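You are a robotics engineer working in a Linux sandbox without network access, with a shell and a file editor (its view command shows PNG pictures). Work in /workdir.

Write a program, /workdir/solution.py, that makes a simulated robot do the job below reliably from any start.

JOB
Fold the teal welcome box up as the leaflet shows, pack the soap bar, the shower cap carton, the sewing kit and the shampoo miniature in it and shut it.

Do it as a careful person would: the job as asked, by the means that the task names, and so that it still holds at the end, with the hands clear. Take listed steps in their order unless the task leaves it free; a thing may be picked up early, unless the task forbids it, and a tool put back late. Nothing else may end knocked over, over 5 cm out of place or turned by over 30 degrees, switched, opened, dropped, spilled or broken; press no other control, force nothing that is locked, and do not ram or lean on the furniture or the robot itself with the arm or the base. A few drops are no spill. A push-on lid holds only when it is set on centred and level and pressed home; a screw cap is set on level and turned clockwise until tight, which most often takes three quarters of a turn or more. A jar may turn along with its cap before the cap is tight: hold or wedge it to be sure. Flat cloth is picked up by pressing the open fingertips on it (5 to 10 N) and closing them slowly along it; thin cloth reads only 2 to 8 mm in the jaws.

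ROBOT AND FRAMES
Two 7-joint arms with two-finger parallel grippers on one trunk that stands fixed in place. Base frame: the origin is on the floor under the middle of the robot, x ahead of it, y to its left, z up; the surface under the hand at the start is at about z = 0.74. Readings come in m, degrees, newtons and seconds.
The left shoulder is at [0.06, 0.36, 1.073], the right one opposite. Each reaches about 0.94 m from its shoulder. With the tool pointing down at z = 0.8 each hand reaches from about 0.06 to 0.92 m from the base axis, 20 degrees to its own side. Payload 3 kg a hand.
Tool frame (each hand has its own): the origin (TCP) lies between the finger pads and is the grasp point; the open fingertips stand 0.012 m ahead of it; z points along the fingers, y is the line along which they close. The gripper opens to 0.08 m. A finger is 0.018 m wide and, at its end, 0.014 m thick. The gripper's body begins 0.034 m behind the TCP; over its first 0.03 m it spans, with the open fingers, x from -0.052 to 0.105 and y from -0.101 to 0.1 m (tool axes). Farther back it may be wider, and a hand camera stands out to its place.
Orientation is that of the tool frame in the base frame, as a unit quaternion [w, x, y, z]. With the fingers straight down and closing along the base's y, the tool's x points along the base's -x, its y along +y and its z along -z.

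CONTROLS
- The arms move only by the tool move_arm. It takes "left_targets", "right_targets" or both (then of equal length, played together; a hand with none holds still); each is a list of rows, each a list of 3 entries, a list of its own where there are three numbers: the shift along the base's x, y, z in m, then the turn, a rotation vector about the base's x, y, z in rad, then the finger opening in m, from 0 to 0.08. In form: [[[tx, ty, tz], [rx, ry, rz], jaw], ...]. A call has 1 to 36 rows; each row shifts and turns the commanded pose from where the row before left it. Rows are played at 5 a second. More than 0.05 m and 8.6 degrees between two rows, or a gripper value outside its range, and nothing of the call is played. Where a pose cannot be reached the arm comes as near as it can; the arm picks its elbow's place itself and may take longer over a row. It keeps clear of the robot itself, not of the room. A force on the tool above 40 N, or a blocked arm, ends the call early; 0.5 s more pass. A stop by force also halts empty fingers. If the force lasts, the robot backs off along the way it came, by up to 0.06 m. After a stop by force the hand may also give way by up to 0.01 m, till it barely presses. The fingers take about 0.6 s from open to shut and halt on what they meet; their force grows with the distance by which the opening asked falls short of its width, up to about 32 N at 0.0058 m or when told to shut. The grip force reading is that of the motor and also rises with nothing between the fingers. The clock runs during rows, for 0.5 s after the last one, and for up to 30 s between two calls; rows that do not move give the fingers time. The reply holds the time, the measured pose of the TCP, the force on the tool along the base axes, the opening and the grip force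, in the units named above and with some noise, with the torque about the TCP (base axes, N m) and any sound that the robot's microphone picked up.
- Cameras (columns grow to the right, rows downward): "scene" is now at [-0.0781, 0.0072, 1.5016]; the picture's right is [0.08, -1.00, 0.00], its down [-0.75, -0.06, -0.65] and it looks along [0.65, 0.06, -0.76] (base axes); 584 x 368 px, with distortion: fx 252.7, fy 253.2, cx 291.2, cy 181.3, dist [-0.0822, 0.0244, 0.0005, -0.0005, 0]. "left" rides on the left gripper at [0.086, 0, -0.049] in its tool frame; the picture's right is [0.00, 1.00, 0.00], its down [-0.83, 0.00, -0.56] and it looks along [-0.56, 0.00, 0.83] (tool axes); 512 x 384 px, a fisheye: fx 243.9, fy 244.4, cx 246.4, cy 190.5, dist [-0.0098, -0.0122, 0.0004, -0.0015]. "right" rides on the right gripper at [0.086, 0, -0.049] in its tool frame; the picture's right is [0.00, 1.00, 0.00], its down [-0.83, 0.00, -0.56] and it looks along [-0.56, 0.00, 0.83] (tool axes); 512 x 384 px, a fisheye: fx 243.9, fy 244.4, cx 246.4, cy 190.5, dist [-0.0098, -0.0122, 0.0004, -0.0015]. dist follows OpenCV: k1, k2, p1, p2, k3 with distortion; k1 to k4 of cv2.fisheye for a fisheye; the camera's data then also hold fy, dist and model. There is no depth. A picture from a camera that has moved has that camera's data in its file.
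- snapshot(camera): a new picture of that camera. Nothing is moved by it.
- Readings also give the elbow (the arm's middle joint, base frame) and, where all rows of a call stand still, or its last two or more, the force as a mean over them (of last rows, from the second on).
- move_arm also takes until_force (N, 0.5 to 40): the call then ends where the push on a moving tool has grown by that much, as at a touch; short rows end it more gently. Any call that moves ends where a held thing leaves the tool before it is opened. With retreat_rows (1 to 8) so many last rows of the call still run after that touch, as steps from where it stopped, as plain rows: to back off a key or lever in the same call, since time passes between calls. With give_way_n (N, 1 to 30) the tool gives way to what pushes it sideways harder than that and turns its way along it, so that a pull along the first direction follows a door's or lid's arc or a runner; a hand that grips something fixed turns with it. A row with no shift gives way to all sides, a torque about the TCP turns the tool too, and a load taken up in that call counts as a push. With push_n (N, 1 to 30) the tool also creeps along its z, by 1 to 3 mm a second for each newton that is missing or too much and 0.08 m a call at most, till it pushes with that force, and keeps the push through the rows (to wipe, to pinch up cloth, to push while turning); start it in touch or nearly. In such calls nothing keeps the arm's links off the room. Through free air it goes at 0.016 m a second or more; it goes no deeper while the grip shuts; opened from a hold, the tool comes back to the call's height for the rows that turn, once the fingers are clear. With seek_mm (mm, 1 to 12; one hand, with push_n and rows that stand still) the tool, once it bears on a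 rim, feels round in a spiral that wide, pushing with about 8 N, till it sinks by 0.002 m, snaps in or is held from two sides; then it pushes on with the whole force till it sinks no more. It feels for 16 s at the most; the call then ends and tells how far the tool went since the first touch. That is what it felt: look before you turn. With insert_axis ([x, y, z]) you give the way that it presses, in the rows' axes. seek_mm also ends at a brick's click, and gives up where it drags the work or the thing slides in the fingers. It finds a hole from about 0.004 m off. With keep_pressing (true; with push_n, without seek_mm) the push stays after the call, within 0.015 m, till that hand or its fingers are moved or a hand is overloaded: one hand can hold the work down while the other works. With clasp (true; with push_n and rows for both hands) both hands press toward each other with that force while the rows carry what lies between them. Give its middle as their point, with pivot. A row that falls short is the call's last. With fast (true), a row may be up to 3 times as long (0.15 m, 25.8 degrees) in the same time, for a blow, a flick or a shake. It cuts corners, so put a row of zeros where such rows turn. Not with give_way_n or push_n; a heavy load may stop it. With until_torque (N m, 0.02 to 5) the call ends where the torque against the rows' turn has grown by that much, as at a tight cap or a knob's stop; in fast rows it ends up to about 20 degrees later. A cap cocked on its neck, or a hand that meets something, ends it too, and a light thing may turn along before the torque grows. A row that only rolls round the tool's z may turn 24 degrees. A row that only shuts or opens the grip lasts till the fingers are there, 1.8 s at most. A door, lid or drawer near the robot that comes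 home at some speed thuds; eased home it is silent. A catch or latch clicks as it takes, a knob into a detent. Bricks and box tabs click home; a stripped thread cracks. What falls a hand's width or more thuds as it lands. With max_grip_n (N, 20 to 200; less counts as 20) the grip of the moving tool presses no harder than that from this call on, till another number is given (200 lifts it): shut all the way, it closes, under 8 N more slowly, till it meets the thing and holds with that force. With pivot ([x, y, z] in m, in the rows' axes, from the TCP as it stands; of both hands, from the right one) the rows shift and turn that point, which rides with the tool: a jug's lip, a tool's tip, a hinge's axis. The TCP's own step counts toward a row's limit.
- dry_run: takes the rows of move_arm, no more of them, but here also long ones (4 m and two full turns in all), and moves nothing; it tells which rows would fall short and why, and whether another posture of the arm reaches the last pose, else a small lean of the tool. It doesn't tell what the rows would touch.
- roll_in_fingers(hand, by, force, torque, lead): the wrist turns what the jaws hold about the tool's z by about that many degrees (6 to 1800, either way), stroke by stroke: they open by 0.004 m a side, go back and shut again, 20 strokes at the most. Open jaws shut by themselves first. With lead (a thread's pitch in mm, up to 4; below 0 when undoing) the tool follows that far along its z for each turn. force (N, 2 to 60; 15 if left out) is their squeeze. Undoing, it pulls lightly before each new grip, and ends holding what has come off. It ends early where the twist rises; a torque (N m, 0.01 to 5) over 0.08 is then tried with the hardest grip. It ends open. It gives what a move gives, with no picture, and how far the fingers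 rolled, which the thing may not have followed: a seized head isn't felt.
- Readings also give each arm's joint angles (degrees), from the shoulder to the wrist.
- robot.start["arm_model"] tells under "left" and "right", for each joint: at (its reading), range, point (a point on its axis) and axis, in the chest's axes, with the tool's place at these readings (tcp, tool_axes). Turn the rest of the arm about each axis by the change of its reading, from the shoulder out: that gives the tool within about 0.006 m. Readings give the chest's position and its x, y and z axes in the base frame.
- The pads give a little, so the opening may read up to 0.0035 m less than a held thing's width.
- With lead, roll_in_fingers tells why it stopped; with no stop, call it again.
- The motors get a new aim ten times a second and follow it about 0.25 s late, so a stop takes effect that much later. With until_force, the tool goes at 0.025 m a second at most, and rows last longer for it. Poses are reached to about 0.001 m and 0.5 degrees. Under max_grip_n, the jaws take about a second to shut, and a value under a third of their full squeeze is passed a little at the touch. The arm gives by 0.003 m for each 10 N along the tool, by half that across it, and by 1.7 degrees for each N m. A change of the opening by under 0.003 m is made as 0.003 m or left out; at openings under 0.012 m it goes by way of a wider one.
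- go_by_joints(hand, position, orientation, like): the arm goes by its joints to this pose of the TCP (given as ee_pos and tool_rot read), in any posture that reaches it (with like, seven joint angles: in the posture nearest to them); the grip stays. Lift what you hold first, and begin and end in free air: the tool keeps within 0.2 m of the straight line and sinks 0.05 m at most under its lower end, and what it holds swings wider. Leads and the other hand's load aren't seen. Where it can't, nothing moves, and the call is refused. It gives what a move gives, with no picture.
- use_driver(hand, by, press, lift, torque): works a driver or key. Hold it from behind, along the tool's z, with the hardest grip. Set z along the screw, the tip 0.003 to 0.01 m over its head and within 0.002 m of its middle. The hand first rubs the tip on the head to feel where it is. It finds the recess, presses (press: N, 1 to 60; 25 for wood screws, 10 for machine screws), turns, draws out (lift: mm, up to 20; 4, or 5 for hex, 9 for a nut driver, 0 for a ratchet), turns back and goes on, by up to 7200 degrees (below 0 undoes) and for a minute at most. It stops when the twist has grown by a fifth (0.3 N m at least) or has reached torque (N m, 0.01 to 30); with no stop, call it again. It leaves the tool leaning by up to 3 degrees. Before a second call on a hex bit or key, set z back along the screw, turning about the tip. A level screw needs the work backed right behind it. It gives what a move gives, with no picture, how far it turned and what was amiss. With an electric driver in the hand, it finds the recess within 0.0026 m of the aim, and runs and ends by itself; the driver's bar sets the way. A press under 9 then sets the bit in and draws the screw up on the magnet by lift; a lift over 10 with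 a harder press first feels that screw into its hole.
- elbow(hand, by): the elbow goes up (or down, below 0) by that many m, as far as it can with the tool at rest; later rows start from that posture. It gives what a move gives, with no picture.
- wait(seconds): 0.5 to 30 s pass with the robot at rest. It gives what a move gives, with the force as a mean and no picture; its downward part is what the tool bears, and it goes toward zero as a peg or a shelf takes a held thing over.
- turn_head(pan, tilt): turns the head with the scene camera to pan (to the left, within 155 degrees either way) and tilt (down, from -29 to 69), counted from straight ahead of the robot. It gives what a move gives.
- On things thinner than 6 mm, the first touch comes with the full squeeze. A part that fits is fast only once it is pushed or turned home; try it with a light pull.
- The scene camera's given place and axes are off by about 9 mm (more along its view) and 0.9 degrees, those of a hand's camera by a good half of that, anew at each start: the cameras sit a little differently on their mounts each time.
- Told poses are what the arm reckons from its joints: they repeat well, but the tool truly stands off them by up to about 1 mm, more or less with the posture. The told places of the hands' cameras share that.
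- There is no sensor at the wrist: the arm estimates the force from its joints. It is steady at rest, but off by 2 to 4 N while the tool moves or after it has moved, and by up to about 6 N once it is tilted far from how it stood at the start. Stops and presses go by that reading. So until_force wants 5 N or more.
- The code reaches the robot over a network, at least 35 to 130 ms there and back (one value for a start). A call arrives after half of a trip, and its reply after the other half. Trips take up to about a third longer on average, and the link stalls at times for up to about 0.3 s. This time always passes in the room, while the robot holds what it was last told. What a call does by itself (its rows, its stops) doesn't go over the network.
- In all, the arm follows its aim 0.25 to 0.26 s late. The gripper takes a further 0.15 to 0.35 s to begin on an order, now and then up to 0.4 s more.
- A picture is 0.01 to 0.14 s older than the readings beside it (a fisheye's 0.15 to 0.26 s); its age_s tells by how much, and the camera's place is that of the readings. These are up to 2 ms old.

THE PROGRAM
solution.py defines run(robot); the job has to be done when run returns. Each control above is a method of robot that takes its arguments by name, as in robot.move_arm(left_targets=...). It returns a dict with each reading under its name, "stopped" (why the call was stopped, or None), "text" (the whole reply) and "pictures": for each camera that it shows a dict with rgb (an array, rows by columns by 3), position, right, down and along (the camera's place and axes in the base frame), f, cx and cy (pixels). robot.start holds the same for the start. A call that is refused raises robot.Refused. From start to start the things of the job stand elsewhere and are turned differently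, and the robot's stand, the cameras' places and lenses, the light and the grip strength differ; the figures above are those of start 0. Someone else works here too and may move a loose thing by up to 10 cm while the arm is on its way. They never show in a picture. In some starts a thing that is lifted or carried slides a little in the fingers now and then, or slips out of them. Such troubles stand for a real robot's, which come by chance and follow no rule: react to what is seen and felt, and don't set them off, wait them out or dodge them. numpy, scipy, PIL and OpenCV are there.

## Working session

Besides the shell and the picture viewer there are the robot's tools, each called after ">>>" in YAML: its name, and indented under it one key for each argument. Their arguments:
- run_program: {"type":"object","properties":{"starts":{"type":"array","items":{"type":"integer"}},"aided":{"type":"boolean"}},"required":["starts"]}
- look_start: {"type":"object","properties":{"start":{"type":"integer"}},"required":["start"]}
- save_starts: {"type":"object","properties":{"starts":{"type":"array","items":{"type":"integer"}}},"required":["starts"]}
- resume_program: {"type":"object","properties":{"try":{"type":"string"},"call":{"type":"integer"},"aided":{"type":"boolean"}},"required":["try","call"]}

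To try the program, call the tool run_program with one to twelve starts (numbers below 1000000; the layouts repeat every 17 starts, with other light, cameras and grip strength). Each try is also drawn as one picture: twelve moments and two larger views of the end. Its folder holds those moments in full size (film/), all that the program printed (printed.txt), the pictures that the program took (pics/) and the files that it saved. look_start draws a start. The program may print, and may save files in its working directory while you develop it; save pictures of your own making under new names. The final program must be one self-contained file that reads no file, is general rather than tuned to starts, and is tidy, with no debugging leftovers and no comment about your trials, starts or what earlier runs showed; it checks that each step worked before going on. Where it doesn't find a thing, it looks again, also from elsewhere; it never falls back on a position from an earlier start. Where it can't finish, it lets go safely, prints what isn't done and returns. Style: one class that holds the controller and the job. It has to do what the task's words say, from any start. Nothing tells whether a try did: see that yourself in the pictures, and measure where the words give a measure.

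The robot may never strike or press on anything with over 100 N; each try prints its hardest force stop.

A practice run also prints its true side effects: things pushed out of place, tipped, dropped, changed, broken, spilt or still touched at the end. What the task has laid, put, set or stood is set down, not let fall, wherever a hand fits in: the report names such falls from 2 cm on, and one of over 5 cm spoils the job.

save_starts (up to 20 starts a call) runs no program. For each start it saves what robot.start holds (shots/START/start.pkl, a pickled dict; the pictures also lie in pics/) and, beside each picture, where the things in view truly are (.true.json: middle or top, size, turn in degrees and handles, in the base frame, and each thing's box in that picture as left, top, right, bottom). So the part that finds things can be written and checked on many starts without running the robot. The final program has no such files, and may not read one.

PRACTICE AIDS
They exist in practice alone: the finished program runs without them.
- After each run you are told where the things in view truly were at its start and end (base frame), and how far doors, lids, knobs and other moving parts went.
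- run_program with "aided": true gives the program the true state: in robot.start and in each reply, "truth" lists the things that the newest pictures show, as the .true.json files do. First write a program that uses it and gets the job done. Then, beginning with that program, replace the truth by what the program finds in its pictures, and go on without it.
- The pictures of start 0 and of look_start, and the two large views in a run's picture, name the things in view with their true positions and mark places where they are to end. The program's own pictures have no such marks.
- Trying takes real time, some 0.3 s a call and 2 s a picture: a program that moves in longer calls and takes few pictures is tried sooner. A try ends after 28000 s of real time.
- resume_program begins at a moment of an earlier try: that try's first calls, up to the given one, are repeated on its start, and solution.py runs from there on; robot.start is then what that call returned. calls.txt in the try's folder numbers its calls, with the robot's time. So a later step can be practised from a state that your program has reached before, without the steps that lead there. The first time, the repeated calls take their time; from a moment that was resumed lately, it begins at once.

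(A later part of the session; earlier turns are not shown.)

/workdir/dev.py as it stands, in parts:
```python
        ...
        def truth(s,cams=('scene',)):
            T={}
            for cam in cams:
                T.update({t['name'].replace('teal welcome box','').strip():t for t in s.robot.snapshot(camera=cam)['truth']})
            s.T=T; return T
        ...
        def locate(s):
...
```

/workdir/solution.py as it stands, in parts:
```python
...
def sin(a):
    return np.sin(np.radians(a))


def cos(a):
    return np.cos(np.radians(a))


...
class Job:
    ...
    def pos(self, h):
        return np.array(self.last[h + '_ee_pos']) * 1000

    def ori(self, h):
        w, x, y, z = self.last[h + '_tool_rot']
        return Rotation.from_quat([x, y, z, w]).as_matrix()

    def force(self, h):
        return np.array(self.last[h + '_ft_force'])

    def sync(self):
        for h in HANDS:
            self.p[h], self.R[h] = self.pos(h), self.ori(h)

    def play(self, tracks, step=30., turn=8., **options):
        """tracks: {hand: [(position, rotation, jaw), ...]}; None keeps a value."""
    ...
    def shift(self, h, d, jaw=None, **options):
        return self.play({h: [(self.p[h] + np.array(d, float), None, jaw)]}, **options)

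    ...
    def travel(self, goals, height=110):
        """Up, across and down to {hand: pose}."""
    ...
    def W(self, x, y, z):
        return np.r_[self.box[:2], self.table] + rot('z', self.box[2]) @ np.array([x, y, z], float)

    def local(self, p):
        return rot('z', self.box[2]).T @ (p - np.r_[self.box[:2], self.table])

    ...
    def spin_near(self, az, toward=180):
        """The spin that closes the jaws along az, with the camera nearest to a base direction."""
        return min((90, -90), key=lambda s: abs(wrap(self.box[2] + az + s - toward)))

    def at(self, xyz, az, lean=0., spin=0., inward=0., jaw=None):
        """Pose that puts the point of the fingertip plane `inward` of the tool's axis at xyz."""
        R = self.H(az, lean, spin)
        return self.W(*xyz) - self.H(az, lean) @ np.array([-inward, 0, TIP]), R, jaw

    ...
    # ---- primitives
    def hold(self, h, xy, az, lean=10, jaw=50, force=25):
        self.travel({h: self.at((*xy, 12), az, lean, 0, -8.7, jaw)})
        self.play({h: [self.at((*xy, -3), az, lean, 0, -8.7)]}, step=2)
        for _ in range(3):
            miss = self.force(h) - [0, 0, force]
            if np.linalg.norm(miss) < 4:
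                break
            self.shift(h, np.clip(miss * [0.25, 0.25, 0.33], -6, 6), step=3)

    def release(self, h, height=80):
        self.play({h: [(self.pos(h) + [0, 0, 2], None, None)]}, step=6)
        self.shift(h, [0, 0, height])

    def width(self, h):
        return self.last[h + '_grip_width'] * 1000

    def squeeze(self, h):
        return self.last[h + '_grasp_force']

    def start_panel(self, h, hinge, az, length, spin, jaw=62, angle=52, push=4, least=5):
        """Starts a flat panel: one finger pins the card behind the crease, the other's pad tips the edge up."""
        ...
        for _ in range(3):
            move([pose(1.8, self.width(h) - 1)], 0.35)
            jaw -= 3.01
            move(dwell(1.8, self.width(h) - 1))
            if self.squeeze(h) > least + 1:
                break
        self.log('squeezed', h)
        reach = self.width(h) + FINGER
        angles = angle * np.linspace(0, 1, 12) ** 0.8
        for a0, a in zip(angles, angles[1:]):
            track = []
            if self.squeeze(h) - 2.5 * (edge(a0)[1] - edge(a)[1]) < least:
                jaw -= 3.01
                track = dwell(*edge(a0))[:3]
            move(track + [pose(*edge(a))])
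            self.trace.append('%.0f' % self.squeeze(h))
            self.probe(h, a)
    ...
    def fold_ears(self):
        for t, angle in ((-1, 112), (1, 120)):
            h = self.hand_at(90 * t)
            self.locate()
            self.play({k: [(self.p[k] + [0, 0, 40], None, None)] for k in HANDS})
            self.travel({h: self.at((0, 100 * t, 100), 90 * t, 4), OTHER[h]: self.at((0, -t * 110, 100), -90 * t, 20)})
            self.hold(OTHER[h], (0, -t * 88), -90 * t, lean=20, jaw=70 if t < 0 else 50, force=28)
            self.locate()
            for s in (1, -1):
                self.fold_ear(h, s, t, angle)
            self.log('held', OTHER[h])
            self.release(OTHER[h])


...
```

>>> resume_program:
  try: "037_start9"
  call: 178
  aided: true

```text
start 9: the program ran to its end; ended at 346 s after 36 calls; force stops 0; side effects: welcome box roll is still touched; welcome box inner is still touched; welcome box back is still touched; picture: runs/038_start9/film.png
truly, at the start (base frame, m): teal welcome box middle [0.556, -0.142, 0.741], turned -161.0 degrees; soap bar middle [0.689, 0.364, 0.752], turned -16.0 degrees; teal welcome box inside top [0.556, -0.143, 0.743], turned -161.0 degrees; shower cap carton middle [0.778, 0.333, 0.752], turned -25.0 degrees; sewing kit middle [0.662, 0.285, 0.752], turned -23.0 degrees; shampoo miniature middle [0.748, 0.254, 0.752], turned -14.0 degrees; teal welcome box back wall middle [0.582, -0.217, 0.741], turned to -0.0 degrees (shut 90.0, open 0.0); teal welcome box left side middle [0.666, -0.103, 0.741], turned to 0.0 degrees (shut 90.0, open 0.0); teal welcome box front wall middle [0.53, -0.066, 0.741], turned to -0.0 degrees (shut 90.0, open 0.0); teal welcome box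 left back ear middle [0.692, -0.178, 0.741], turned to 0.0 degrees (shut 90.0, open 0.0); teal welcome box lid middle [0.606, -0.287, 0.741], turned to -0.0 degrees (shut 90.0, open 0.0); teal welcome box right side middle [0.445, -0.18, 0.741], turned to 0.0 degrees (shut 90.0, open 0.0); teal welcome box right back ear middle [0.471, -0.255, 0.741], turned to 0.0 degrees (shut 90.0, open 0.0); teal welcome box wall top middle [0.522, -0.044, 0.741], turned to 0.0 degrees (shut 90.0, open 0.0); teal welcome box left lid wing middle [0.708, -0.255, 0.741], turned to 0.0 degrees (shut 90.0, open 0.0); teal welcome box left front ear middle [0.64, -0.026, 0.741], turned to -0.0 degrees (shut 90.0, open 0.0)
truly, at the end (base frame, m): teal welcome box middle [0.516, -0.191, 0.741], turned 169.0 degrees; teal welcome box inside top [0.516, -0.192, 0.743], turned 169.0 degrees; shampoo miniature middle [0.748, 0.254, 0.752], turned -14.0 degrees; teal welcome box wall top middle [0.526, -0.136, 0.783], turned to 80.2 degrees (shut 90.0, open 0.0); teal welcome box back wall middle [0.501, -0.269, 0.741], turned to -0.0 degrees (shut 90.0, open 0.0); teal welcome box inner wall middle [0.522, -0.158, 0.783], turned to 13.6 degrees (shut 90.0, open 0.0); teal welcome box front wall middle [0.527, -0.132, 0.762], turned to 89.4 degrees (shut 90.0, open 0.0); teal welcome box lid middle [0.487, -0.342, 0.742], turned to 0.1 degrees (shut 90.0, open 0.0); teal welcome box right back ear middle [0.433, -0.233, 0.763], turned to 86.9 degrees (shut 90.0, open 0.0); teal welcome box left front ear middle [0.598, -0.165, 0.763], turned to 126.4 degrees (shut 90.0, open 0.0); teal welcome box left back ear middle [0.578, -0.261, 0.763], turned to 86.1 degrees (shut 90.0, open 0.0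); teal welcome box right front ear middle [0.448, -0.137, 0.763], turned to 126.0 degrees (shut 90.0, open 0.0); teal welcome box left side middle [0.611, -0.209, 0.762], turned to 88.2 degrees (shut 90.0, open 0.0); teal welcome box right side middle [0.42, -0.173, 0.762], turned to 88.2 degrees (shut 90.0, open 0.0); teal welcome box right lid wing middle [0.382, -0.325, 0.742], turned to 0.0 degrees (shut 90.0, open 0.0); teal welcome box left lid wing middle [0.592, -0.364, 0.742], turned to 0.2 degrees (shut 90.0, open 0.0)
truly, parts that move: teal welcome box back wall turns from 90 (shut) to 0 (open) degrees: -0 at the start, -0 to 6.6 on the way, -0 at the end; teal welcome box left side turns from 90 (shut) to 0 (open) degrees: 0 at the start, 0 to 88.2 on the way, 88.2 at the end; teal welcome box front wall turns from 90 (shut) to 0 (open) degrees: -0 at the start, -0 to 94.8 on the way, 89.4 at the end; teal welcome box left back ear turns from 90 (shut) to 0 (open) degrees: 0 at the start, 0 to 86.2 on the way, 86.1 at the end; teal welcome box lid turns from 90 (shut) to 0 (open) degrees: -0 at the start, -0 to 0.1 on the way, 0.1 at the end; teal welcome box right side turns from 90 (shut) to 0 (open) degrees: 0 at the start, 0 to 88.2 on the way, 88.2 at the end; teal welcome box right back ear turns from 90 (shut) to 0 (open) degrees: 0 at the start, 0 to 86.9 on the way, 86.9 at the end; teal welcome box wall top turns from 90 (shut) to 0 (open) degrees: 0 at the start, 0 to 80.2 on the way, 80.2 at the end
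```

```bash
cd /workdir && cat log.txt
```

```text
#179 locate | 516,-191,742,169,0 lfe=81 rfe=80 lbe=86 rbe=87 WT=7 IW=8 ?
#182 0,16 L [   0.2 -157.6    3.4] F[ 0.1 -2.6  1.6] w0.0 g18 | 516,-191,742,169,0  ?
#184 6,28 L [   0.  -152.5   19.3] F[-0.3 -4.8  1.1] w0.0 g18 | 516,-191,742,169,0 FW=5 WT=13 IW=14 ?
#186 14,38 L [  -0.  -142.9   35.9] F[ 0.8 -5.4  1.8] w0.0 g18 | 516,-191,742,169,1 FW=11 WT=19 IW=20 ?
#188 26,44 L [   0.1 -127.8   51.1] F[ 0.5 -5.3  1.6] w0.0 g18 | 516,-191,743,169,2 FW=15 WT=31 IW=25 BW=2 ?
#190 40,48 L [   0.  -122.5   59.4] F[ 1.4 -4.2  1.1] w27.3 g0 | 516,-191,745,169,4 FW=19 WT=49 IW=27 BW=4 ?
#192 55,50 L [   0.  -103.3   65. ] F[ 0.2 -4.2  2.4] w27.3 g0 | 516,-191,748,169,7 FW=25 WT=66 BW=7 ?
#194 72,52 L [ -0.1 -80.3  65.5] F[ 0.8 -2.2  1.9] w27.6 g0 | 516,-191,747,169,6 FW=49 WT=68 IW=23 BW=6 ?
#196 88,55 L [ -0.7 -59.6  59.5] F[-0.9 -3.   1.2] w27.6 g0 | 516,-191,744,169,3 lfe=93 rfe=94 FW=74 WT=60 IW=20 BW=3 ?
#198 91,72 L [ -0.5 -50.   49.7] F[-0.2 -1.6  5.2] w27.9 g0 | 516,-191,741,169,0 LS=73 RS=73 lfe=112 rfe=113 FW=88 WT=57 BW=-0 ?
#201 90 L [ -0.8 -47.3  47.5] F[-0.2  0.4 10.9] w28.5 g1 | 516,-191,741,169,0 LS=75 RS=75 lfe=118 rfe=118 FW=91 ?
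#203 105 L [ -0.8 -44.9  45.5] F[ 2.4  3.6 15.4] w29.1 g4 | 516,-191,741,169,0 LS=78 RS=78 lfe=123 rfe=124 FW=94 ?
#205 120 L [ -0.8 -44.   44.9] F[ 2.7  3.7 19.7] w27.6 g7 | 516,-191,741,169,0 LS=80 RS=79 lfe=126 rfe=126 WT=59 IW=22 ?
#207 135 L [ -1.2 -43.9  44.9] F[ 4.2  2.3 27.3] w24.8 g8 | 516,-191,741,169,0 WT=60 ?
#209 150 L [ -1.4 -44.5  45.4] F[ 4.4  6.5 31.5] w22.0 g12 | 516,-191,741,169,0 LS=81 RS=81 lfe=127 rfe=128 WT=61 ?
#211 165 L [ -2.3 -46.8  45.2] F[ 5.2  4.1 34.4] w13.9 g0 | 516,-191,741,169,0 LS=84 RS=84 FW=92 WT=71 IW=16 ?
#213 180 L [ -2.4 -49.6  44. ] F[ 4.   2.8 32.9] w13.0 g10 | 516,-191,741,169,0 LS=88 RS=88 rfe=126 FW=89 WT=80 IW=14 ?
end #214 345.8
```

```bash
cd /workdir && python3 - <<'EOF'
s=open('solution.py').read()
s=s.replace("((-1, 112), (1, 120))","((-1, 98), (1, 120))")
open('solution.py','w').write(s)
EOF
cat > exp.py <<'EOF'
j.n0=69
log=j.log; j.log=lambda *a:None
j.fold_ears()
j.log=log
j.locate(); j.watch=('FW','WT','IW')
h='left'; az=-90; spin=j.spin_near(az)
j.travel({h:j.at((0,-160,100),az,2,spin,0,66),'right':j.at((0,150,100),90,30)})
j.hold('right',(0,140),90,lean=30,jaw=70,force=26)
j.locate()
j.start_panel(h,np.array([0,-100.2]),az,45.8,spin,jaw=60,angle=52,push=8)
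j.shift(h,[0,0,60]); j.log('kinked',h)
j.release('right',20)
j.hold('right',(0,92),90,lean=30,jaw=70,force=26)
j.locate()
EOF
```

```text
(no output)
```

>>> resume_program:
  try: "027_start9"
  call: 69
  aided: true

```text
start 9: the program ran to its end; ended at 148 s after 0 calls; force stops 0; side effects: none; picture: runs/039_start9/film.png
truly, at the start (base frame, m): teal welcome box middle [0.556, -0.142, 0.741], turned -161.0 degrees; soap bar middle [0.689, 0.364, 0.752], turned -16.0 degrees; teal welcome box inside top [0.556, -0.143, 0.743], turned -161.0 degrees; shower cap carton middle [0.778, 0.333, 0.752], turned -25.0 degrees; sewing kit middle [0.662, 0.285, 0.752], turned -23.0 degrees; shampoo miniature middle [0.748, 0.254, 0.752], turned -14.0 degrees; teal welcome box back wall middle [0.582, -0.217, 0.741], turned to -0.0 degrees (shut 90.0, open 0.0); teal welcome box left side middle [0.666, -0.103, 0.741], turned to 0.0 degrees (shut 90.0, open 0.0); teal welcome box front wall middle [0.53, -0.066, 0.741], turned to -0.0 degrees (shut 90.0, open 0.0); teal welcome box left back ear middle [0.692, -0.178, 0.741], turned to 0.0 degrees (shut 90.0, open 0.0); teal welcome box lid middle [0.606, -0.287, 0.741], turned to -0.0 degrees (shut 90.0, open 0.0); teal welcome box right side middle [0.445, -0.18, 0.741], turned to 0.0 degrees (shut 90.0, open 0.0); teal welcome box right back ear middle [0.471, -0.255, 0.741], turned to 0.0 degrees (shut 90.0, open 0.0); teal welcome box wall top middle [0.522, -0.044, 0.741], turned to 0.0 degrees (shut 90.0, open 0.0); teal welcome box left lid wing middle [0.708, -0.255, 0.741], turned to 0.0 degrees (shut 90.0, open 0.0); teal welcome box left front ear middle [0.64, -0.026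, 0.741], turned to -0.0 degrees (shut 90.0, open 0.0)
truly, at the end (base frame, m): teal welcome box middle [0.515, -0.19, 0.742], turned 169.0 degrees; soap bar middle [0.689, 0.364, 0.752], turned -16.0 degrees; teal welcome box inside top [0.515, -0.192, 0.743], turned 169.0 degrees; shower cap carton middle [0.778, 0.333, 0.752], turned -25.0 degrees; sewing kit middle [0.662, 0.285, 0.752], turned -23.0 degrees; shampoo miniature middle [0.748, 0.254, 0.752], turned -14.0 degrees; teal welcome box left side middle [0.616, -0.209, 0.761], turned to 72.3 degrees (shut 90.0, open 0.0); teal welcome box left back ear middle [0.601, -0.287, 0.761], turned to 0.1 degrees (shut 90.0, open 0.0); teal welcome box left front ear middle [0.631, -0.129, 0.761], turned to 0.1 degrees (shut 90.0, open 0.0); teal welcome box back wall middle [0.5, -0.269, 0.742], turned to -0.0 degrees (shut 90.0, open 0.0); teal welcome box front wall middle [0.529, -0.112, 0.742], turned to 0.1 degrees (shut 90.0, open 0.0); teal welcome box wall top middle [0.534, -0.089, 0.742], turned to -0.0 degrees (shut 90.0, open 0.0); teal welcome box left lid wing middle [0.591, -0.364, 0.742], turned to 0.2 degrees (shut 90.0, open 0.0); teal welcome box inner wall middle [0.538, -0.065, 0.742], turned to -0.0 degrees (shut 90.0, open 0.0); teal welcome box lid middle [0.487, -0.342, 0.742], turned to 0.0 degrees (shut 90.0, open 0.0); teal welcome box right side middle [0.414, -0.172, 0.761], turned to 71.9 degrees (shut 90.0, open 0.0)
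truly, parts that move: teal welcome box back wall turns from 90 (shut) to 0 (open) degrees: -0 at the start, -0 to -0 on the way, -0 at the end; teal welcome box left side turns from 90 (shut) to 0 (open) degrees: 0 at the start, 0 to 72.3 on the way, 72.3 at the end; teal welcome box front wall turns from 90 (shut) to 0 (open) degrees: -0 at the start, -0 to 0.1 on the way, 0.1 at the end; teal welcome box left back ear turns from 90 (shut) to 0 (open) degrees: 0 at the start, 0 to 0.1 on the way, 0.1 at the end; teal welcome box lid turns from 90 (shut) to 0 (open) degrees: -0 at the start, -0 to -0 on the way, 0 at the end; teal welcome box right side turns from 90 (shut) to 0 (open) degrees: 0 at the start, 0 to 71.9 on the way, 71.9 at the end; teal welcome box right back ear turns from 90 (shut) to 0 (open) degrees: 0 at the start, 0 to 0 on the way, 0 at the end; teal welcome box wall top turns from 90 (shut) to 0 (open) degrees: 0 at the start, 0 to 0 on the way, -0 at the end
```

```bash
cd /workdir && cat log.txt
```

```text
TypeError("'NoneType' object is not subscriptable") [('<module>', 3), ('fold_ears', 291), ('hand_at', 133)] 
end #69 148.1
```

```bash
cd /workdir && sed -i 's/^j.n0=69/j.n0=69; j.locate()/' exp.py
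```

```text
(no output)
```

>>> resume_program:
  try: "027_start9"
  call: 69
  aided: true

```text
start 9: the program ran to its end; ended at 293 s after 68 calls; force stops 0; side effects: welcome box front is still touched; welcome box lid is still touched; picture: runs/040_start9/film.png
truly, at the start (base frame, m): teal welcome box middle [0.556, -0.142, 0.741], turned -161.0 degrees; soap bar middle [0.689, 0.364, 0.752], turned -16.0 degrees; teal welcome box inside top [0.556, -0.143, 0.743], turned -161.0 degrees; shower cap carton middle [0.778, 0.333, 0.752], turned -25.0 degrees; sewing kit middle [0.662, 0.285, 0.752], turned -23.0 degrees; shampoo miniature middle [0.748, 0.254, 0.752], turned -14.0 degrees; teal welcome box back wall middle [0.582, -0.217, 0.741], turned to -0.0 degrees (shut 90.0, open 0.0); teal welcome box left side middle [0.666, -0.103, 0.741], turned to 0.0 degrees (shut 90.0, open 0.0); teal welcome box front wall middle [0.53, -0.066, 0.741], turned to -0.0 degrees (shut 90.0, open 0.0); teal welcome box left back ear middle [0.692, -0.178, 0.741], turned to 0.0 degrees (shut 90.0, open 0.0); teal welcome box lid middle [0.606, -0.287, 0.741], turned to -0.0 degrees (shut 90.0, open 0.0); teal welcome box right side middle [0.445, -0.18, 0.741], turned to 0.0 degrees (shut 90.0, open 0.0); teal welcome box right back ear middle [0.471, -0.255, 0.741], turned to 0.0 degrees (shut 90.0, open 0.0); teal welcome box wall top middle [0.522, -0.044, 0.741], turned to 0.0 degrees (shut 90.0, open 0.0); teal welcome box left lid wing middle [0.708, -0.255, 0.741], turned to 0.0 degrees (shut 90.0, open 0.0); teal welcome box left front ear middle [0.64, -0.026, 0.741], turned to -0.0 degrees (shut 90.0, open 0.0)
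truly, at the end (base frame, m): teal welcome box middle [0.516, -0.191, 0.742], turned 169.0 degrees; soap bar middle [0.689, 0.364, 0.752], turned -16.0 degrees; teal welcome box inside top [0.516, -0.193, 0.743], turned 169.0 degrees; shower cap carton middle [0.778, 0.333, 0.752], turned -25.0 degrees; sewing kit middle [0.662, 0.285, 0.752], turned -23.0 degrees; shampoo miniature middle [0.748, 0.254, 0.752], turned -14.0 degrees; teal welcome box lid middle [0.488, -0.343, 0.741], turned to 0.1 degrees (shut 90.0, open 0.0); teal welcome box wall top middle [0.535, -0.089, 0.741], turned to 0.1 degrees (shut 90.0, open 0.0); teal welcome box inner wall middle [0.539, -0.066, 0.742], turned to 0.1 degrees (shut 90.0, open 0.0); teal welcome box front wall middle [0.531, -0.113, 0.741], turned to -0.0 degrees (shut 90.0, open 0.0); teal welcome box back wall middle [0.501, -0.269, 0.741], turned to -0.1 degrees (shut 90.0, open 0.0); teal welcome box lid flap middle [0.475, -0.412, 0.741], turned to 0.0 degrees (shut 90.0, open 0.0); teal welcome box left front ear middle [0.606, -0.143, 0.769], turned to 72.3 degrees (shut 90.0, open 0.0); teal welcome box right front ear middle [0.449, -0.113, 0.769], turned to 71.2 degrees (shut 90.0, open 0.0); teal welcome box left lid wing middle [0.592, -0.365, 0.742], turned to 0.2 degrees (shut 90.0, open 0.0); teal welcome box right lid wing middle [0.382, -0.325, 0.741], turned to 0.0 degrees (shut 90.0, open 0.0)
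truly, parts that move: teal welcome box back wall turns from 90 (shut) to 0 (open) degrees: -0 at the start, -0.1 to -0 on the way, -0.1 at the end; teal welcome box left side turns from 90 (shut) to 0 (open) degrees: 0 at the start, 0 to 90.9 on the way, 71.4 at the end; teal welcome box front wall turns from 90 (shut) to 0 (open) degrees: -0 at the start, -0.2 to 0.1 on the way, -0 at the end; teal welcome box left back ear turns from 90 (shut) to 0 (open) degrees: 0 at the start, 0 to 145.9 on the way, 86.3 at the end; teal welcome box lid turns from 90 (shut) to 0 (open) degrees: -0 at the start, -0 to 0.1 on the way, 0.1 at the end; teal welcome box right side turns from 90 (shut) to 0 (open) degrees: 0 at the start, 0 to 92 on the way, 71 at the end; teal welcome box right back ear turns from 90 (shut) to 0 (open) degrees: 0 at the start, 0 to 146.2 on the way, 86.6 at the end; teal welcome box wall top turns from 90 (shut) to 0 (open) degrees: 0 at the start, 0 to 13.2 on the way, 0.1 at the end
```

```bash
cd /workdir && cat log.txt
```

```text
#70 locate | 515,-190,742,169,0 LS=72 RS=72 ?
#71 locate | 515,-190,742,169,0  ?
#77 locate | 515,-191,742,169,0  ?
#94 locate | 515,-191,742,169,0 LS=71 lfe=72 ?
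#101 locate | 516,-191,742,169,0 rfe=71 ?
#118 locate | 516,-191,742,169,0 lbe=86 ?
#124 locate | 516,-191,742,169,0 rbe=87 ?
#131 squeezed L [  -1.2 -115.8    1.5] F[ 3.6 -8.4 21.9] w60.1 g9 | 516,-191,742,169,0  ?
Trouble('the edge slipped off the pad') [('<module>', 10), ('start_panel', 209)] ['8', '7', '6', '5', '13', '0']
end #137 293.4
```

```bash
cd /workdir && python3 - <<'EOF'
s=open('solution.py').read()
s=s.replace("angles = angle * np.linspace(0, 1, 12) ** 0.8","angles = angle * np.linspace(0, 1, round(angle / 4.4)) ** 0.8")
open('solution.py','w').write(s)
EOF
cat > exp.py <<'EOF'
j.n0=124
j.locate(); j.watch=('FW','WT','IW')
h='left'; az=-90; spin=j.spin_near(az)
out=[]
def probe(h,a):
    T=j.truth(); g=lambda n:T[n]['now'] if n in T else np.nan
    a1,a2,a3=g('front wall'),g('wall top'),g('inner wall')
    piv=j.local(np.array(T['wall top']['pivot'])*1000)
    th=a1+a2+a3
    e=np.array([-piv[1]+6.9*cos(a1+a2)+38.9*cos(th),1.5+41*sin(a1)+6.9*sin(a1+a2)+38.9*sin(th)])
    R=j.ori(h); y=R[:,1]*np.sign(R[:,1]@(j.W(0,-1,0)-j.W(0,0,0)))
    B=j.local(j.pos(h)+R[:,2]*11.7+y*j.width(h)/2)
    d=np.array([-B[1],B[2]])-e
    out.append('%.0f:%.1f/g%.0f'%(th,d@[-sin(th),cos(th)],j.squeeze(h)))
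j.probe=probe; j.log=lambda *a:None
wait=j.wait; j.wait=lambda s:None
for least,push in [(3,4),(5,8),(8,10),(11,10),(5,8),(8,10),(11,12),(8,4)]:
    out.clear()
    try: j.start_panel(h,np.array([0,-100.2]),az,45.8,spin,jaw=60,angle=31,push=push,least=least)
    except Exception as e: out.append(str(e)[:20]); j.sync()
    print(least,push,' '.join(out))
    j.shift(h,[0,0,30]); j.locate()
EOF
```

```text
(no output)
```

>>> resume_program:
  try: "040_start9"
  call: 124
  aided: true

```text
start 9: the program ran to its end; ended at 475 s after 179 calls; force stops 0; side effects: welcome box lid is still touched; picture: runs/041_start9/film.png
truly, at the start (base frame, m): teal welcome box middle [0.556, -0.142, 0.741], turned -161.0 degrees; soap bar middle [0.689, 0.364, 0.752], turned -16.0 degrees; teal welcome box inside top [0.556, -0.143, 0.743], turned -161.0 degrees; shower cap carton middle [0.778, 0.333, 0.752], turned -25.0 degrees; sewing kit middle [0.662, 0.285, 0.752], turned -23.0 degrees; shampoo miniature middle [0.748, 0.254, 0.752], turned -14.0 degrees; teal welcome box back wall middle [0.582, -0.217, 0.741], turned to -0.0 degrees (shut 90.0, open 0.0); teal welcome box left side middle [0.666, -0.103, 0.741], turned to 0.0 degrees (shut 90.0, open 0.0); teal welcome box front wall middle [0.53, -0.066, 0.741], turned to -0.0 degrees (shut 90.0, open 0.0); teal welcome box left back ear middle [0.692, -0.178, 0.741], turned to 0.0 degrees (shut 90.0, open 0.0); teal welcome box lid middle [0.606, -0.287, 0.741], turned to -0.0 degrees (shut 90.0, open 0.0); teal welcome box right side middle [0.445, -0.18, 0.741], turned to 0.0 degrees (shut 90.0, open 0.0); teal welcome box right back ear middle [0.471, -0.255, 0.741], turned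 to 0.0 degrees (shut 90.0, open 0.0); teal welcome box wall top middle [0.522, -0.044, 0.741], turned to 0.0 degrees (shut 90.0, open 0.0); teal welcome box left lid wing middle [0.708, -0.255, 0.741], turned to 0.0 degrees (shut 90.0, open 0.0); teal welcome box left front ear middle [0.64, -0.026, 0.741], turned to -0.0 degrees (shut 90.0, open 0.0)
truly, at the end (base frame, m): teal welcome box middle [0.516, -0.194, 0.742], turned 169.0 degrees; soap bar middle [0.689, 0.364, 0.752], turned -16.0 degrees; teal welcome box inside top [0.516, -0.195, 0.743], turned 169.0 degrees; shower cap carton middle [0.778, 0.333, 0.752], turned -25.0 degrees; sewing kit middle [0.662, 0.285, 0.752], turned -23.0 degrees; shampoo miniature middle [0.748, 0.254, 0.752], turned -14.0 degrees; teal welcome box lid middle [0.487, -0.345, 0.741], turned to 0.1 degrees (shut 90.0, open 0.0); teal welcome box back wall middle [0.501, -0.272, 0.741], turned to -0.1 degrees (shut 90.0, open 0.0); teal welcome box wall top middle [0.535, -0.092, 0.742], turned to 3.4 degrees (shut 90.0, open 0.0); teal welcome box inner wall middle [0.54, -0.069, 0.743], turned to -0.7 degrees (shut 90.0, open 0.0); teal welcome box front wall middle [0.531, -0.115, 0.742], turned to 0.0 degrees (shut 90.0, open 0.0); teal welcome box lid flap middle [0.474, -0.414, 0.741], turned to 0.0 degrees (shut 90.0, open 0.0); teal welcome box right front ear middle [0.449, -0.116, 0.769], turned to 71.1 degrees (shut 90.0, open 0.0); teal welcome box left front ear middle [0.606, -0.146, 0.769], turned to 72.3 degrees (shut 90.0, open 0.0); teal welcome box right lid wing middle [0.382, -0.328, 0.741], turned to 0.0 degrees (shut 90.0, open 0.0); teal welcome box left lid wing middle [0.592, -0.368, 0.742], turned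 to 0.2 degrees (shut 90.0, open 0.0)
truly, parts that move: teal welcome box back wall turns from 90 (shut) to 0 (open) degrees: -0 at the start, -0.1 to -0 on the way, -0.1 at the end; teal welcome box left side turns from 90 (shut) to 0 (open) degrees: 0 at the start, 0 to 90.9 on the way, 71.4 at the end; teal welcome box front wall turns from 90 (shut) to 0 (open) degrees: -0 at the start, -0.2 to 0.1 on the way, 0 at the end; teal welcome box left back ear turns from 90 (shut) to 0 (open) degrees: 0 at the start, 0 to 145.9 on the way, 86.3 at the end; teal welcome box lid turns from 90 (shut) to 0 (open) degrees: -0 at the start, -0 to 0.1 on the way, 0.1 at the end; teal welcome box right side turns from 90 (shut) to 0 (open) degrees: 0 at the start, 0 to 92 on the way, 71 at the end; teal welcome box right back ear turns from 90 (shut) to 0 (open) degrees: 0 at the start, 0 to 146.2 on the way, 86.6 at the end; teal welcome box wall top turns from 90 (shut) to 0 (open) degrees: 0 at the start, 0 to 17.4 on the way, 3.4 at the end
```

```bash
cd /workdir && cat log.txt
```

```text
#125 locate | 516,-191,742,169,0 lbe=86 rbe=87 ?
3 4 6:-1.2/g11 11:-0.9/g10 15:-0.9/g10 20:-0.8/g8 24:-0.9/g6 28:-0.8/g5
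#146 locate | 516,-191,742,169,0 lfe=72 rfe=71 ?
5 8 6:-1.0/g7 11:-0.9/g7 15:-0.8/g6 20:-0.8/g14 25:-0.9/g12 29:-0.7/g10
#167 locate | 516,-191,742,169,0  ?
8 10 6:-0.9/g14 11:-0.9/g12 16:-1.0/g11 20:-1.0/g11 25:-0.8/g8 30:-0.8/g15
#190 locate | 516,-191,742,169,0 WT=1 IW=-1 ?
11 10 7:-1.1/g17 12:-1.1/g17 17:-1.0/g16 21:-0.9/g15 26:-0.6/g13 31:-0.8/g11
#215 locate | 516,-191,742,169,0  ?
5 8 6:-0.9/g7 11:-0.8/g6 15:-0.8/g6 20:-0.7/g14 25:-0.8/g13 29:-0.7/g11
#236 locate | 516,-192,742,169,0 WT=2 ?
8 10 7:-1.8/g12 12:-1.8/g10 17:-1.6/g10 22:-1.9/g9 27:-1.5/g16 32:-1.6/g14
#259 locate | 516,-192,742,169,0  ?
11 12 8:-2.3/g12 13:-2.2/g11 17:-2.4/g9 22:-2.3/g15 26:-2.5/g12 28:-2.4/g2
#282 locate | 516,-194,742,169,0 WT=3 ?
8 4 6:-1.1/g9 10:-1.1/g8 16:-0.9/g14 20:-1.1/g13 25:-0.8/g11 29:-0.9/g10
#303 locate | 516,-194,742,169,0  ?
end #303 474.9
```

```bash
cd /workdir
cat > exp.py <<'EOF'
j.n0=124
j.locate(); j.watch=('FW','WT','IW')
h='left'; az=-90; spin=j.spin_near(az)
for k in range(4):
    try: j.start_panel(h,np.array([0,-100.2]),az,45.8,spin,jaw=60,angle=52,push=8); break
    except Exception as e: print(e,j.trace); j.shift(h,[0,0,40]); j.locate()
j.shift(h,[0,0,60]); j.log('kinked',h)
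j.release('right',20)
j.hold('right',(0,92),90,lean=30,jaw=70,force=26)
j.locate()
EOF
```

```text
(no output)
```

>>> resume_program:
  try: "040_start9"
  call: 124
  aided: true

```text
start 9: the program ran to its end; ended at 345 s after 50 calls; force stops 1, the hardest at 45 N; side effects: welcome box back is still touched; picture: runs/042_start9/film.png
truly, at the start (base frame, m): teal welcome box middle [0.556, -0.142, 0.741], turned -161.0 degrees; soap bar middle [0.689, 0.364, 0.752], turned -16.0 degrees; teal welcome box inside top [0.556, -0.143, 0.743], turned -161.0 degrees; shower cap carton middle [0.778, 0.333, 0.752], turned -25.0 degrees; sewing kit middle [0.662, 0.285, 0.752], turned -23.0 degrees; shampoo miniature middle [0.748, 0.254, 0.752], turned -14.0 degrees; teal welcome box back wall middle [0.582, -0.217, 0.741], turned to -0.0 degrees (shut 90.0, open 0.0); teal welcome box left side middle [0.666, -0.103, 0.741], turned to 0.0 degrees (shut 90.0, open 0.0); teal welcome box front wall middle [0.53, -0.066, 0.741], turned to -0.0 degrees (shut 90.0, open 0.0); teal welcome box left back ear middle [0.692, -0.178, 0.741], turned to 0.0 degrees (shut 90.0, open 0.0); teal welcome box lid middle [0.606, -0.287, 0.741], turned to -0.0 degrees (shut 90.0, open 0.0); teal welcome box right side middle [0.445, -0.18, 0.741], turned to 0.0 degrees (shut 90.0, open 0.0); teal welcome box right back ear middle [0.471, -0.255, 0.741], turned to 0.0 degrees (shut 90.0, open 0.0); teal welcome box wall top middle [0.522, -0.044, 0.741], turned to 0.0 degrees (shut 90.0, open 0.0); teal welcome box left lid wing middle [0.708, -0.255, 0.741], turned to 0.0 degrees (shut 90.0, open 0.0); teal welcome box left front ear middle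 [0.64, -0.026, 0.741], turned to -0.0 degrees (shut 90.0, open 0.0)
truly, at the end (base frame, m): teal welcome box middle [0.516, -0.192, 0.742], turned 169.0 degrees; soap bar middle [0.689, 0.364, 0.752], turned -16.0 degrees; teal welcome box inside top [0.516, -0.194, 0.743], turned 169.0 degrees; shower cap carton middle [0.778, 0.333, 0.752], turned -25.0 degrees; sewing kit middle [0.662, 0.285, 0.752], turned -23.0 degrees; shampoo miniature middle [0.748, 0.254, 0.752], turned -14.0 degrees; teal welcome box back wall middle [0.501, -0.27, 0.741], turned to -0.1 degrees (shut 90.0, open 0.0); teal welcome box lid middle [0.487, -0.343, 0.742], turned to 0.3 degrees (shut 90.0, open 0.0); teal welcome box right back ear middle [0.426, -0.233, 0.768], turned to 86.5 degrees (shut 90.0, open 0.0); teal welcome box left back ear middle [0.585, -0.263, 0.768], turned to 86.2 degrees (shut 90.0, open 0.0); teal welcome box inner wall middle [0.54, -0.069, 0.751], turned to -0.2 degrees (shut 90.0, open 0.0); teal welcome box wall top middle [0.536, -0.09, 0.743], turned to 20.6 degrees (shut 90.0, open 0.0); teal welcome box front wall middle [0.531, -0.114, 0.742], turned to 0.0 degrees (shut 90.0, open 0.0); teal welcome box left front ear middle [0.607, -0.145, 0.769], turned to 72.3 degrees (shut 90.0, open 0.0); teal welcome box right front ear middle [0.45, -0.114, 0.769], turned to 71.2 degrees (shut 90.0, open 0.0); teal welcome box right lid wing middle [0.382, -0.326, 0.742], turned to 0.0 degrees (shut 90.0, open 0.0)
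truly, parts that move: teal welcome box back wall turns from 90 (shut) to 0 (open) degrees: -0 at the start, -0.1 to -0 on the way, -0.1 at the end; teal welcome box left side turns from 90 (shut) to 0 (open) degrees: 0 at the start, 0 to 0 on the way, 0 at the end; teal welcome box front wall turns from 90 (shut) to 0 (open) degrees: -0 at the start, -0 to -0 on the way, 0 at the end; teal welcome box left back ear turns from 90 (shut) to 0 (open) degrees: 0 at the start, 0 to 86.3 on the way, 86.2 at the end; teal welcome box lid turns from 90 (shut) to 0 (open) degrees: -0 at the start, -0 to 0.3 on the way, 0.3 at the end; teal welcome box right side turns from 90 (shut) to 0 (open) degrees: 0 at the start, 0 to 0 on the way, 0 at the end; teal welcome box right back ear turns from 90 (shut) to 0 (open) degrees: 0 at the start, 0 to 86.6 on the way, 86.5 at the end; teal welcome box wall top turns from 90 (shut) to 0 (open) degrees: 0 at the start, 0 to 42.1 on the way, 20.6 at the end
```

```bash
cd /workdir && cat log.txt
```

```text
#125 locate | 516,-191,742,169,0 lbe=86 rbe=87 ?
#132 squeezed L [   0.  -115.8    1.5] F[ 1.1 -5.  19.5] w60.1 g8 | 516,-191,742,169,0 lfe=72 rfe=71 ?
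the edge slipped off the pad ['8', '7', '6', '14', '13', '10', '8', '6', '0']
#143 locate | 516,-191,742,169,0 WT=6 IW=-1 ?
#150 squeezed L [  -0.1 -115.9    1.6] F[ 3.7 -7.9 20.5] w59.8 g9 | 516,-191,742,169,0 WT=5 ?
#162 lifted 8 7 6 11 9 7 13 11 8 5 8 L [  -0.1 -106.9   22. ] F[-0.8 -8.  23.7] w51.2 g8 | 516,-191,742,169,0 WT=42 IW=14 ?
#165 released L [  -1.6 -108.4   32. ] F[-1.  -0.2 -0.2] w56.7 g0 | 516,-191,742,169,0 WT=21 IW=-0 ?
#167 kinked L [  -1.1 -108.6   91.4] F[-0.2  0.3  0.4] w56.7 g0 | 516,-191,742,169,0  ?
   ! #171 stopped in row 8 (right hand): the force on the tool passed its limit at 45 N (the readings are from after the stop); the commanded pose is now the measured one
#174 locate | 516,-192,742,169,0  ?
end #174 344.8
```

```bash
cd /workdir && python3 - <<'EOF'
s=open('solution.py').read()
a=s.index("    def hold(")
b=s.index("    def release(")
s=s[:a]+'''    def hold(self, h, xy, az, lean=10, jaw=50, force=25):
        """Presses the card on the table with the fingertips' outer edges."""
        self.travel({h: self.at((*xy, 12), az, lean, 0, -8.7, jaw)})
        self.play({h: [self.at((*xy, -1), az, lean, 0, -8.7)]}, step=2)
        for _ in range(6):
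            miss = self.force(h) - [0, 0, force]
            if np.linalg.norm(miss) < 4:
                break
            self.shift(h, np.clip(miss * [0.25, 0.25, 0.33], -5, 5), step=2)

'''+s[b:]
open('solution.py','w').write(s)
EOF
cat > exp.py <<'EOF'
j.n0=174
j.locate(); j.watch=('FW','WT','IW')
h='left'; az=-90; spin=j.spin_near(az)
j.release('right',10)
j.hold('right',(0,88),90,lean=30,jaw=70,force=26)
j.locate()
u=lambda t:np.array([cos(t),sin(t)])
def face(a,b,s):
    b2=min(max(b*0.5,b-14),90)
    return np.array([0,1.5])+41*u(a)+6.9*u(a+b2)+s*u(a+b)+1.5*u(a+b-90)
def P(q,lean,inward,w): return j.at((0,-59.2-q[0],q[1]),az,lean,spin,inward,w)
def back(a,b,lean,w,lift=0,gap=0,ov=6):
    q=face(a,b,38.9)-ov*u(max(90,a+b))+gap*u(a)+[0,lift]
    return P(q,lean,w/2+14,w)
def pad(b,lean,clear=0,a=90,s=18,shut=0):
    q=face(a,b,s); w=(1.5+clear-q[0])/cos(lean)
    p=P(q,lean,w/2,w); return p[0],p[1],max(0,w-shut)
j.travel({h:back(0,18,6,0,0,10)})
for a,b,lean,w,l in [(0,20,6,0,0),(6,34,6,0,0),(16,42,8,0,4),(30,44,8,0,9),(45,44,10,28,12),(60,44,12,28,12),(75,44,14,28,8),(88,44,15,28,2),(94,55,15,28,0),(93,72,15,28,0)]:
    j.play({h:[back(a,b,lean,w,l)]},step=3); j.log('%d,%d'%(a,b),h)
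j.robot.snapshot(camera='left')
for b,lean,c in [(90,15,2),(105,14,2),(120,12,0),(135,9,0),(150,6,0),(165,3,0),(180,0,0)]:
    ok=j.play({h:[pad(b,lean,c,s=20)]},step=2,max_grip_n=20); j.log('%d'%b,h)
    if not ok or j.force(h)[2]>25: break
j.robot.snapshot(camera='left')
EOF
```

```text
(no output)
```

>>> resume_program:
  try: "042_start9"
  call: 174
  aided: true

```text
start 9: the program ran to its end; ended at 380 s after 36 calls; force stops 1, the hardest at 45 N; side effects: welcome box front is still touched; welcome box inner is still touched; welcome box back is still touched; picture: runs/043_start9/film.png
truly, at the start (base frame, m): teal welcome box middle [0.556, -0.142, 0.741], turned -161.0 degrees; soap bar middle [0.689, 0.364, 0.752], turned -16.0 degrees; teal welcome box inside top [0.556, -0.143, 0.743], turned -161.0 degrees; shower cap carton middle [0.778, 0.333, 0.752], turned -25.0 degrees; sewing kit middle [0.662, 0.285, 0.752], turned -23.0 degrees; shampoo miniature middle [0.748, 0.254, 0.752], turned -14.0 degrees; teal welcome box back wall middle [0.582, -0.217, 0.741], turned to -0.0 degrees (shut 90.0, open 0.0); teal welcome box left side middle [0.666, -0.103, 0.741], turned to 0.0 degrees (shut 90.0, open 0.0); teal welcome box front wall middle [0.53, -0.066, 0.741], turned to -0.0 degrees (shut 90.0, open 0.0); teal welcome box left back ear middle [0.692, -0.178, 0.741], turned to 0.0 degrees (shut 90.0, open 0.0); teal welcome box lid middle [0.606, -0.287, 0.741], turned to -0.0 degrees (shut 90.0, open 0.0); teal welcome box right side middle [0.445, -0.18, 0.741], turned to 0.0 degrees (shut 90.0, open 0.0); teal welcome box right back ear middle [0.471, -0.255, 0.741], turned to 0.0 degrees (shut 90.0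, open 0.0); teal welcome box wall top middle [0.522, -0.044, 0.741], turned to 0.0 degrees (shut 90.0, open 0.0); teal welcome box left lid wing middle [0.708, -0.255, 0.741], turned to 0.0 degrees (shut 90.0, open 0.0); teal welcome box left front ear middle [0.64, -0.026, 0.741], turned to -0.0 degrees (shut 90.0, open 0.0)
truly, at the end (base frame, m): teal welcome box middle [0.516, -0.192, 0.741], turned 169.0 degrees; teal welcome box inside top [0.516, -0.194, 0.743], turned 169.0 degrees; teal welcome box wall top middle [0.526, -0.142, 0.784], turned to 60.1 degrees (shut 90.0, open 0.0); teal welcome box back wall middle [0.501, -0.27, 0.741], turned to -0.0 degrees (shut 90.0, open 0.0); teal welcome box inner wall middle [0.521, -0.164, 0.788], turned to 13.3 degrees (shut 90.0, open 0.0); teal welcome box front wall middle [0.527, -0.136, 0.762], turned to 96.5 degrees (shut 90.0, open 0.0); teal welcome box lid middle [0.487, -0.343, 0.742], turned to 0.3 degrees (shut 90.0, open 0.0); teal welcome box right back ear middle [0.429, -0.233, 0.766], turned to 86.4 degrees (shut 90.0, open 0.0); teal welcome box left back ear middle [0.582, -0.263, 0.766], turned to 86.1 degrees (shut 90.0, open 0.0); teal welcome box left front ear middle [0.603, -0.168, 0.766], turned to 126.9 degrees (shut 90.0, open 0.0); teal welcome box right front ear middle [0.444, -0.137, 0.766], turned to 127.3 degrees (shut 90.0, open 0.0); teal welcome box left side middle [0.615, -0.211, 0.762], turned to 77.4 degrees (shut 90.0, open 0.0); teal welcome box right side middle [0.417, -0.173, 0.762], turned to 77.3 degrees (shut 90.0, open 0.0); teal welcome box right lid wing middle [0.382, -0.326, 0.742], turned to 0.0 degrees (shut 90.0, open 0.0); teal welcome box left lid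 wing middle [0.592, -0.366, 0.742], turned to 0.2 degrees (shut 90.0, open 0.0); teal welcome box lid flap middle [0.474, -0.412, 0.742], turned to 0.0 degrees (shut 90.0, open 0.0)
truly, parts that move: teal welcome box back wall turns from 90 (shut) to 0 (open) degrees: -0 at the start, -0.1 to 10.8 on the way, -0 at the end; teal welcome box left side turns from 90 (shut) to 0 (open) degrees: 0 at the start, 0 to 77.4 on the way, 77.4 at the end; teal welcome box front wall turns from 90 (shut) to 0 (open) degrees: -0 at the start, -0 to 96.9 on the way, 96.5 at the end; teal welcome box left back ear turns from 90 (shut) to 0 (open) degrees: 0 at the start, 0 to 86.3 on the way, 86.1 at the end; teal welcome box lid turns from 90 (shut) to 0 (open) degrees: -0 at the start, -0 to 0.3 on the way, 0.3 at the end; teal welcome box right side turns from 90 (shut) to 0 (open) degrees: 0 at the start, 0 to 77.3 on the way, 77.3 at the end; teal welcome box right back ear turns from 90 (shut) to 0 (open) degrees: 0 at the start, 0 to 86.6 on the way, 86.4 at the end; teal welcome box wall top turns from 90 (shut) to 0 (open) degrees: 0 at the start, 0 to 62.6 on the way, 60.1 at the end
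```

```bash
cd /workdir && cat log.txt
```

```text
#175 locate | 516,-192,742,169,0 lfe=72 rfe=71 lbe=86 rbe=86 WT=21 ?
#181 locate | 516,-192,742,169,0  ?
#184 0,20 L [   0.3 -158.     7. ] F[-2.  -0.3  1. ] w0.0 g22 | 516,-192,742,169,0  ?
#186 6,34 L [  -0.2 -151.2   25.5] F[-0.  -2.1 -0.2] w0.0 g21 | 516,-192,742,169,1 FW=4 WT=27 IW=3 ?
#188 16,42 L [   0.2 -140.    46.3] F[-1.1 -3.5  1.6] w0.0 g22 | 516,-192,745,169,4 FW=8 WT=36 IW=7 BW=4 ?
#190 30,44 L [   0.1 -124.3   66.4] F[ 0.1 -3.4  0.9] w0.0 g21 | 516,-192,749,169,7 FW=13 WT=44 IW=10 BW=7 ?
#192 45,44 L [  -0.2 -119.7   77.9] F[-0.3 -3.1  0.9] w27.6 g0 | 516,-193,752,169,10 FW=18 WT=56 IW=11 BW=10 ?
#194 60,44 L [   0.2 -100.8   82.9] F[-2.  -3.7  1.3] w27.6 g0 | 516,-193,753,169,11 FW=30 WT=63 ?
#196 75,44 L [  0.2 -80.   78.6] F[ 0.5 -3.   2.3] w27.6 g0 | 516,-192,749,169,8 lfe=74 rfe=73 FW=54 WT=61 IW=9 BW=8 ?
#198 88,44 L [  0.1 -62.7  69.1] F[-1.2 -3.1  1.8] w27.6 g0 | 516,-192,745,169,4 lfe=88 rfe=88 FW=75 WT=56 IW=8 BW=4 ?
#200 94,55 L [ -0.4 -50.7  57.9] F[-0.  -1.9  2.3] w27.6 g0 | 516,-192,742,169,0 LS=70 lfe=110 rfe=110 FW=91 WT=53 BW=0 ?
#202 93,72 L [ -0.3 -44.7  51.8] F[-1.2 -0.2  6.5] w28.2 g1 | 516,-192,741,169,0 LS=73 lfe=120 rfe=120 FW=96 WT=54 ?
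#205 90 L [ -0.3 -44.6  48.3] F[-0.  -1.  12.7] w31.6 g1 | 516,-192,741,169,0 LS=75 RS=75 lfe=123 rfe=123 WT=56 IW=11 ?
#207 105 L [ -0.3 -44.3  46.8] F[ 4.6 -2.6 21.5] w31.6 g1 | 516,-192,741,169,0 LS=76 RS=76 lfe=125 rfe=126 WT=58 IW=12 ?
#209 120 L [ -0.2 -42.3  46.6] F[ 6.8 -0.6 27. ] w27.6 g3 | 516,-192,741,169,0 LS=77 RS=77 lfe=127 rfe=127 WT=60 IW=13 ?
end #210 379.7
```

```bash
cd /workdir && cat > exp.py <<'EOF'
j.n0=69
j.locate(); j.watch=('LS','RS')
h='right'
for s,last in ((1,150),(-1,165)):
    j.locate()
    az=0 if s>0 else 180; spin=j.spin_near(az,-90); D=70; L=30
    def pose(a,z=-4,extra=0):
        r=D+L*cos(a)+1.5*sin(a)+extra; hh=L*sin(a)-1.5*cos(a)-1.5
        w=np.hypot(r,hh)-14
        return j.at((s*(96.5-D),0,3+z),az,-np.degrees(np.arctan2(hh,r)),spin,w/2+14,w)
    j.travel({h:pose(70,10,8)})
    j.play({h:[pose(70,-4,8)]},step=3); j.log('pin',h)
    a0=70
    for a1 in (110,130,140,150,last):
        j.play({h:[pose(a) for a in np.linspace(a0,a1,max(2,(a1-a0)//7+1))[1:]]},step=5,max_grip_n=20); a0=a1
        j.log('%d'%a1,h); print('    torque',j.last['right_ft_torque'])
    j.wait(10); j.log('held',h)
    j.play({h:[pose(a) for a in np.linspace(a0,70,12)[1:]]+[pose(70,-4,8)]*3+[pose(70,60,8)]},step=8); j.log('free',h)
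EOF
```

```text
(no output)
```

>>> resume_program:
  try: "027_start9"
  call: 69
  aided: true

```text
start 9: the program ran to its end; ended at 204 s after 37 calls; force stops 0; side effects: none; picture: runs/044_start9/film.png
truly, at the start (base frame, m): teal welcome box middle [0.556, -0.142, 0.741], turned -161.0 degrees; soap bar middle [0.689, 0.364, 0.752], turned -16.0 degrees; teal welcome box inside top [0.556, -0.143, 0.743], turned -161.0 degrees; shower cap carton middle [0.778, 0.333, 0.752], turned -25.0 degrees; sewing kit middle [0.662, 0.285, 0.752], turned -23.0 degrees; shampoo miniature middle [0.748, 0.254, 0.752], turned -14.0 degrees; teal welcome box back wall middle [0.582, -0.217, 0.741], turned to -0.0 degrees (shut 90.0, open 0.0); teal welcome box left side middle [0.666, -0.103, 0.741], turned to 0.0 degrees (shut 90.0, open 0.0); teal welcome box front wall middle [0.53, -0.066, 0.741], turned to -0.0 degrees (shut 90.0, open 0.0); teal welcome box left back ear middle [0.692, -0.178, 0.741], turned to 0.0 degrees (shut 90.0, open 0.0); teal welcome box lid middle [0.606, -0.287, 0.741], turned to -0.0 degrees (shut 90.0, open 0.0); teal welcome box right side middle [0.445, -0.18, 0.741], turned to 0.0 degrees (shut 90.0, open 0.0); teal welcome box right back ear middle [0.471, -0.255, 0.741], turned to 0.0 degrees (shut 90.0, open 0.0); teal welcome box wall top middle [0.522, -0.044, 0.741], turned to 0.0 degrees (shut 90.0, open 0.0); teal welcome box left lid wing middle [0.708, -0.255, 0.741], turned to 0.0 degrees (shut 90.0, open 0.0); teal welcome box left front ear middle [0.64, -0.026, 0.741], turned to -0.0 degrees (shut 90.0, open 0.0)
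truly, at the end (base frame, m): teal welcome box middle [0.512, -0.191, 0.742], turned 170.0 degrees; soap bar middle [0.689, 0.364, 0.752], turned -16.0 degrees; teal welcome box inside top [0.511, -0.192, 0.743], turned 170.0 degrees; shower cap carton middle [0.778, 0.333, 0.752], turned -25.0 degrees; sewing kit middle [0.662, 0.285, 0.752], turned -23.0 degrees; shampoo miniature middle [0.748, 0.254, 0.752], turned -14.0 degrees; teal welcome box left side middle [0.608, -0.208, 0.762], turned to 85.1 degrees (shut 90.0, open 0.0); teal welcome box left back ear middle [0.595, -0.286, 0.762], turned to -0.5 degrees (shut 90.0, open 0.0); teal welcome box left front ear middle [0.623, -0.128, 0.762], turned to -0.5 degrees (shut 90.0, open 0.0); teal welcome box front wall middle [0.526, -0.112, 0.742], turned to 0.0 degrees (shut 90.0, open 0.0); teal welcome box back wall middle [0.498, -0.269, 0.742], turned to 0.0 degrees (shut 90.0, open 0.0); teal welcome box wall top middle [0.53, -0.089, 0.742], turned to -0.0 degrees (shut 90.0, open 0.0); teal welcome box inner wall middle [0.534, -0.066, 0.742], turned to -0.0 degrees (shut 90.0, open 0.0); teal welcome box left lid wing middle [0.589, -0.364, 0.742], turned to 0.2 degrees (shut 90.0, open 0.0); teal welcome box lid middle [0.485, -0.343, 0.742], turned to 0.0 degrees (shut 90.0, open 0.0); teal welcome box right side middle [0.413, -0.173, 0.762], turned to 80.2 degrees (shut 90.0, open 0.0)
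truly, parts that move: teal welcome box back wall turns from 90 (shut) to 0 (open) degrees: -0 at the start, -0 to 0.1 on the way, 0 at the end; teal welcome box left side turns from 90 (shut) to 0 (open) degrees: 0 at the start, 0 to 143 on the way, 85.1 at the end; teal welcome box front wall turns from 90 (shut) to 0 (open) degrees: -0 at the start, -0 to 0.1 on the way, 0 at the end; teal welcome box left back ear turns from 90 (shut) to 0 (open) degrees: 0 at the start, -14.6 to 0.1 on the way, -0.5 at the end; teal welcome box lid turns from 90 (shut) to 0 (open) degrees: -0 at the start, -0 to -0 on the way, 0 at the end; teal welcome box right side turns from 90 (shut) to 0 (open) degrees: 0 at the start, 0 to 136 on the way, 80.2 at the end; teal welcome box right back ear turns from 90 (shut) to 0 (open) degrees: 0 at the start, -3.5 to 0 on the way, -1 at the end; teal welcome box wall top turns from 90 (shut) to 0 (open) degrees: 0 at the start, 0 to 0 on the way, -0 at the end
```

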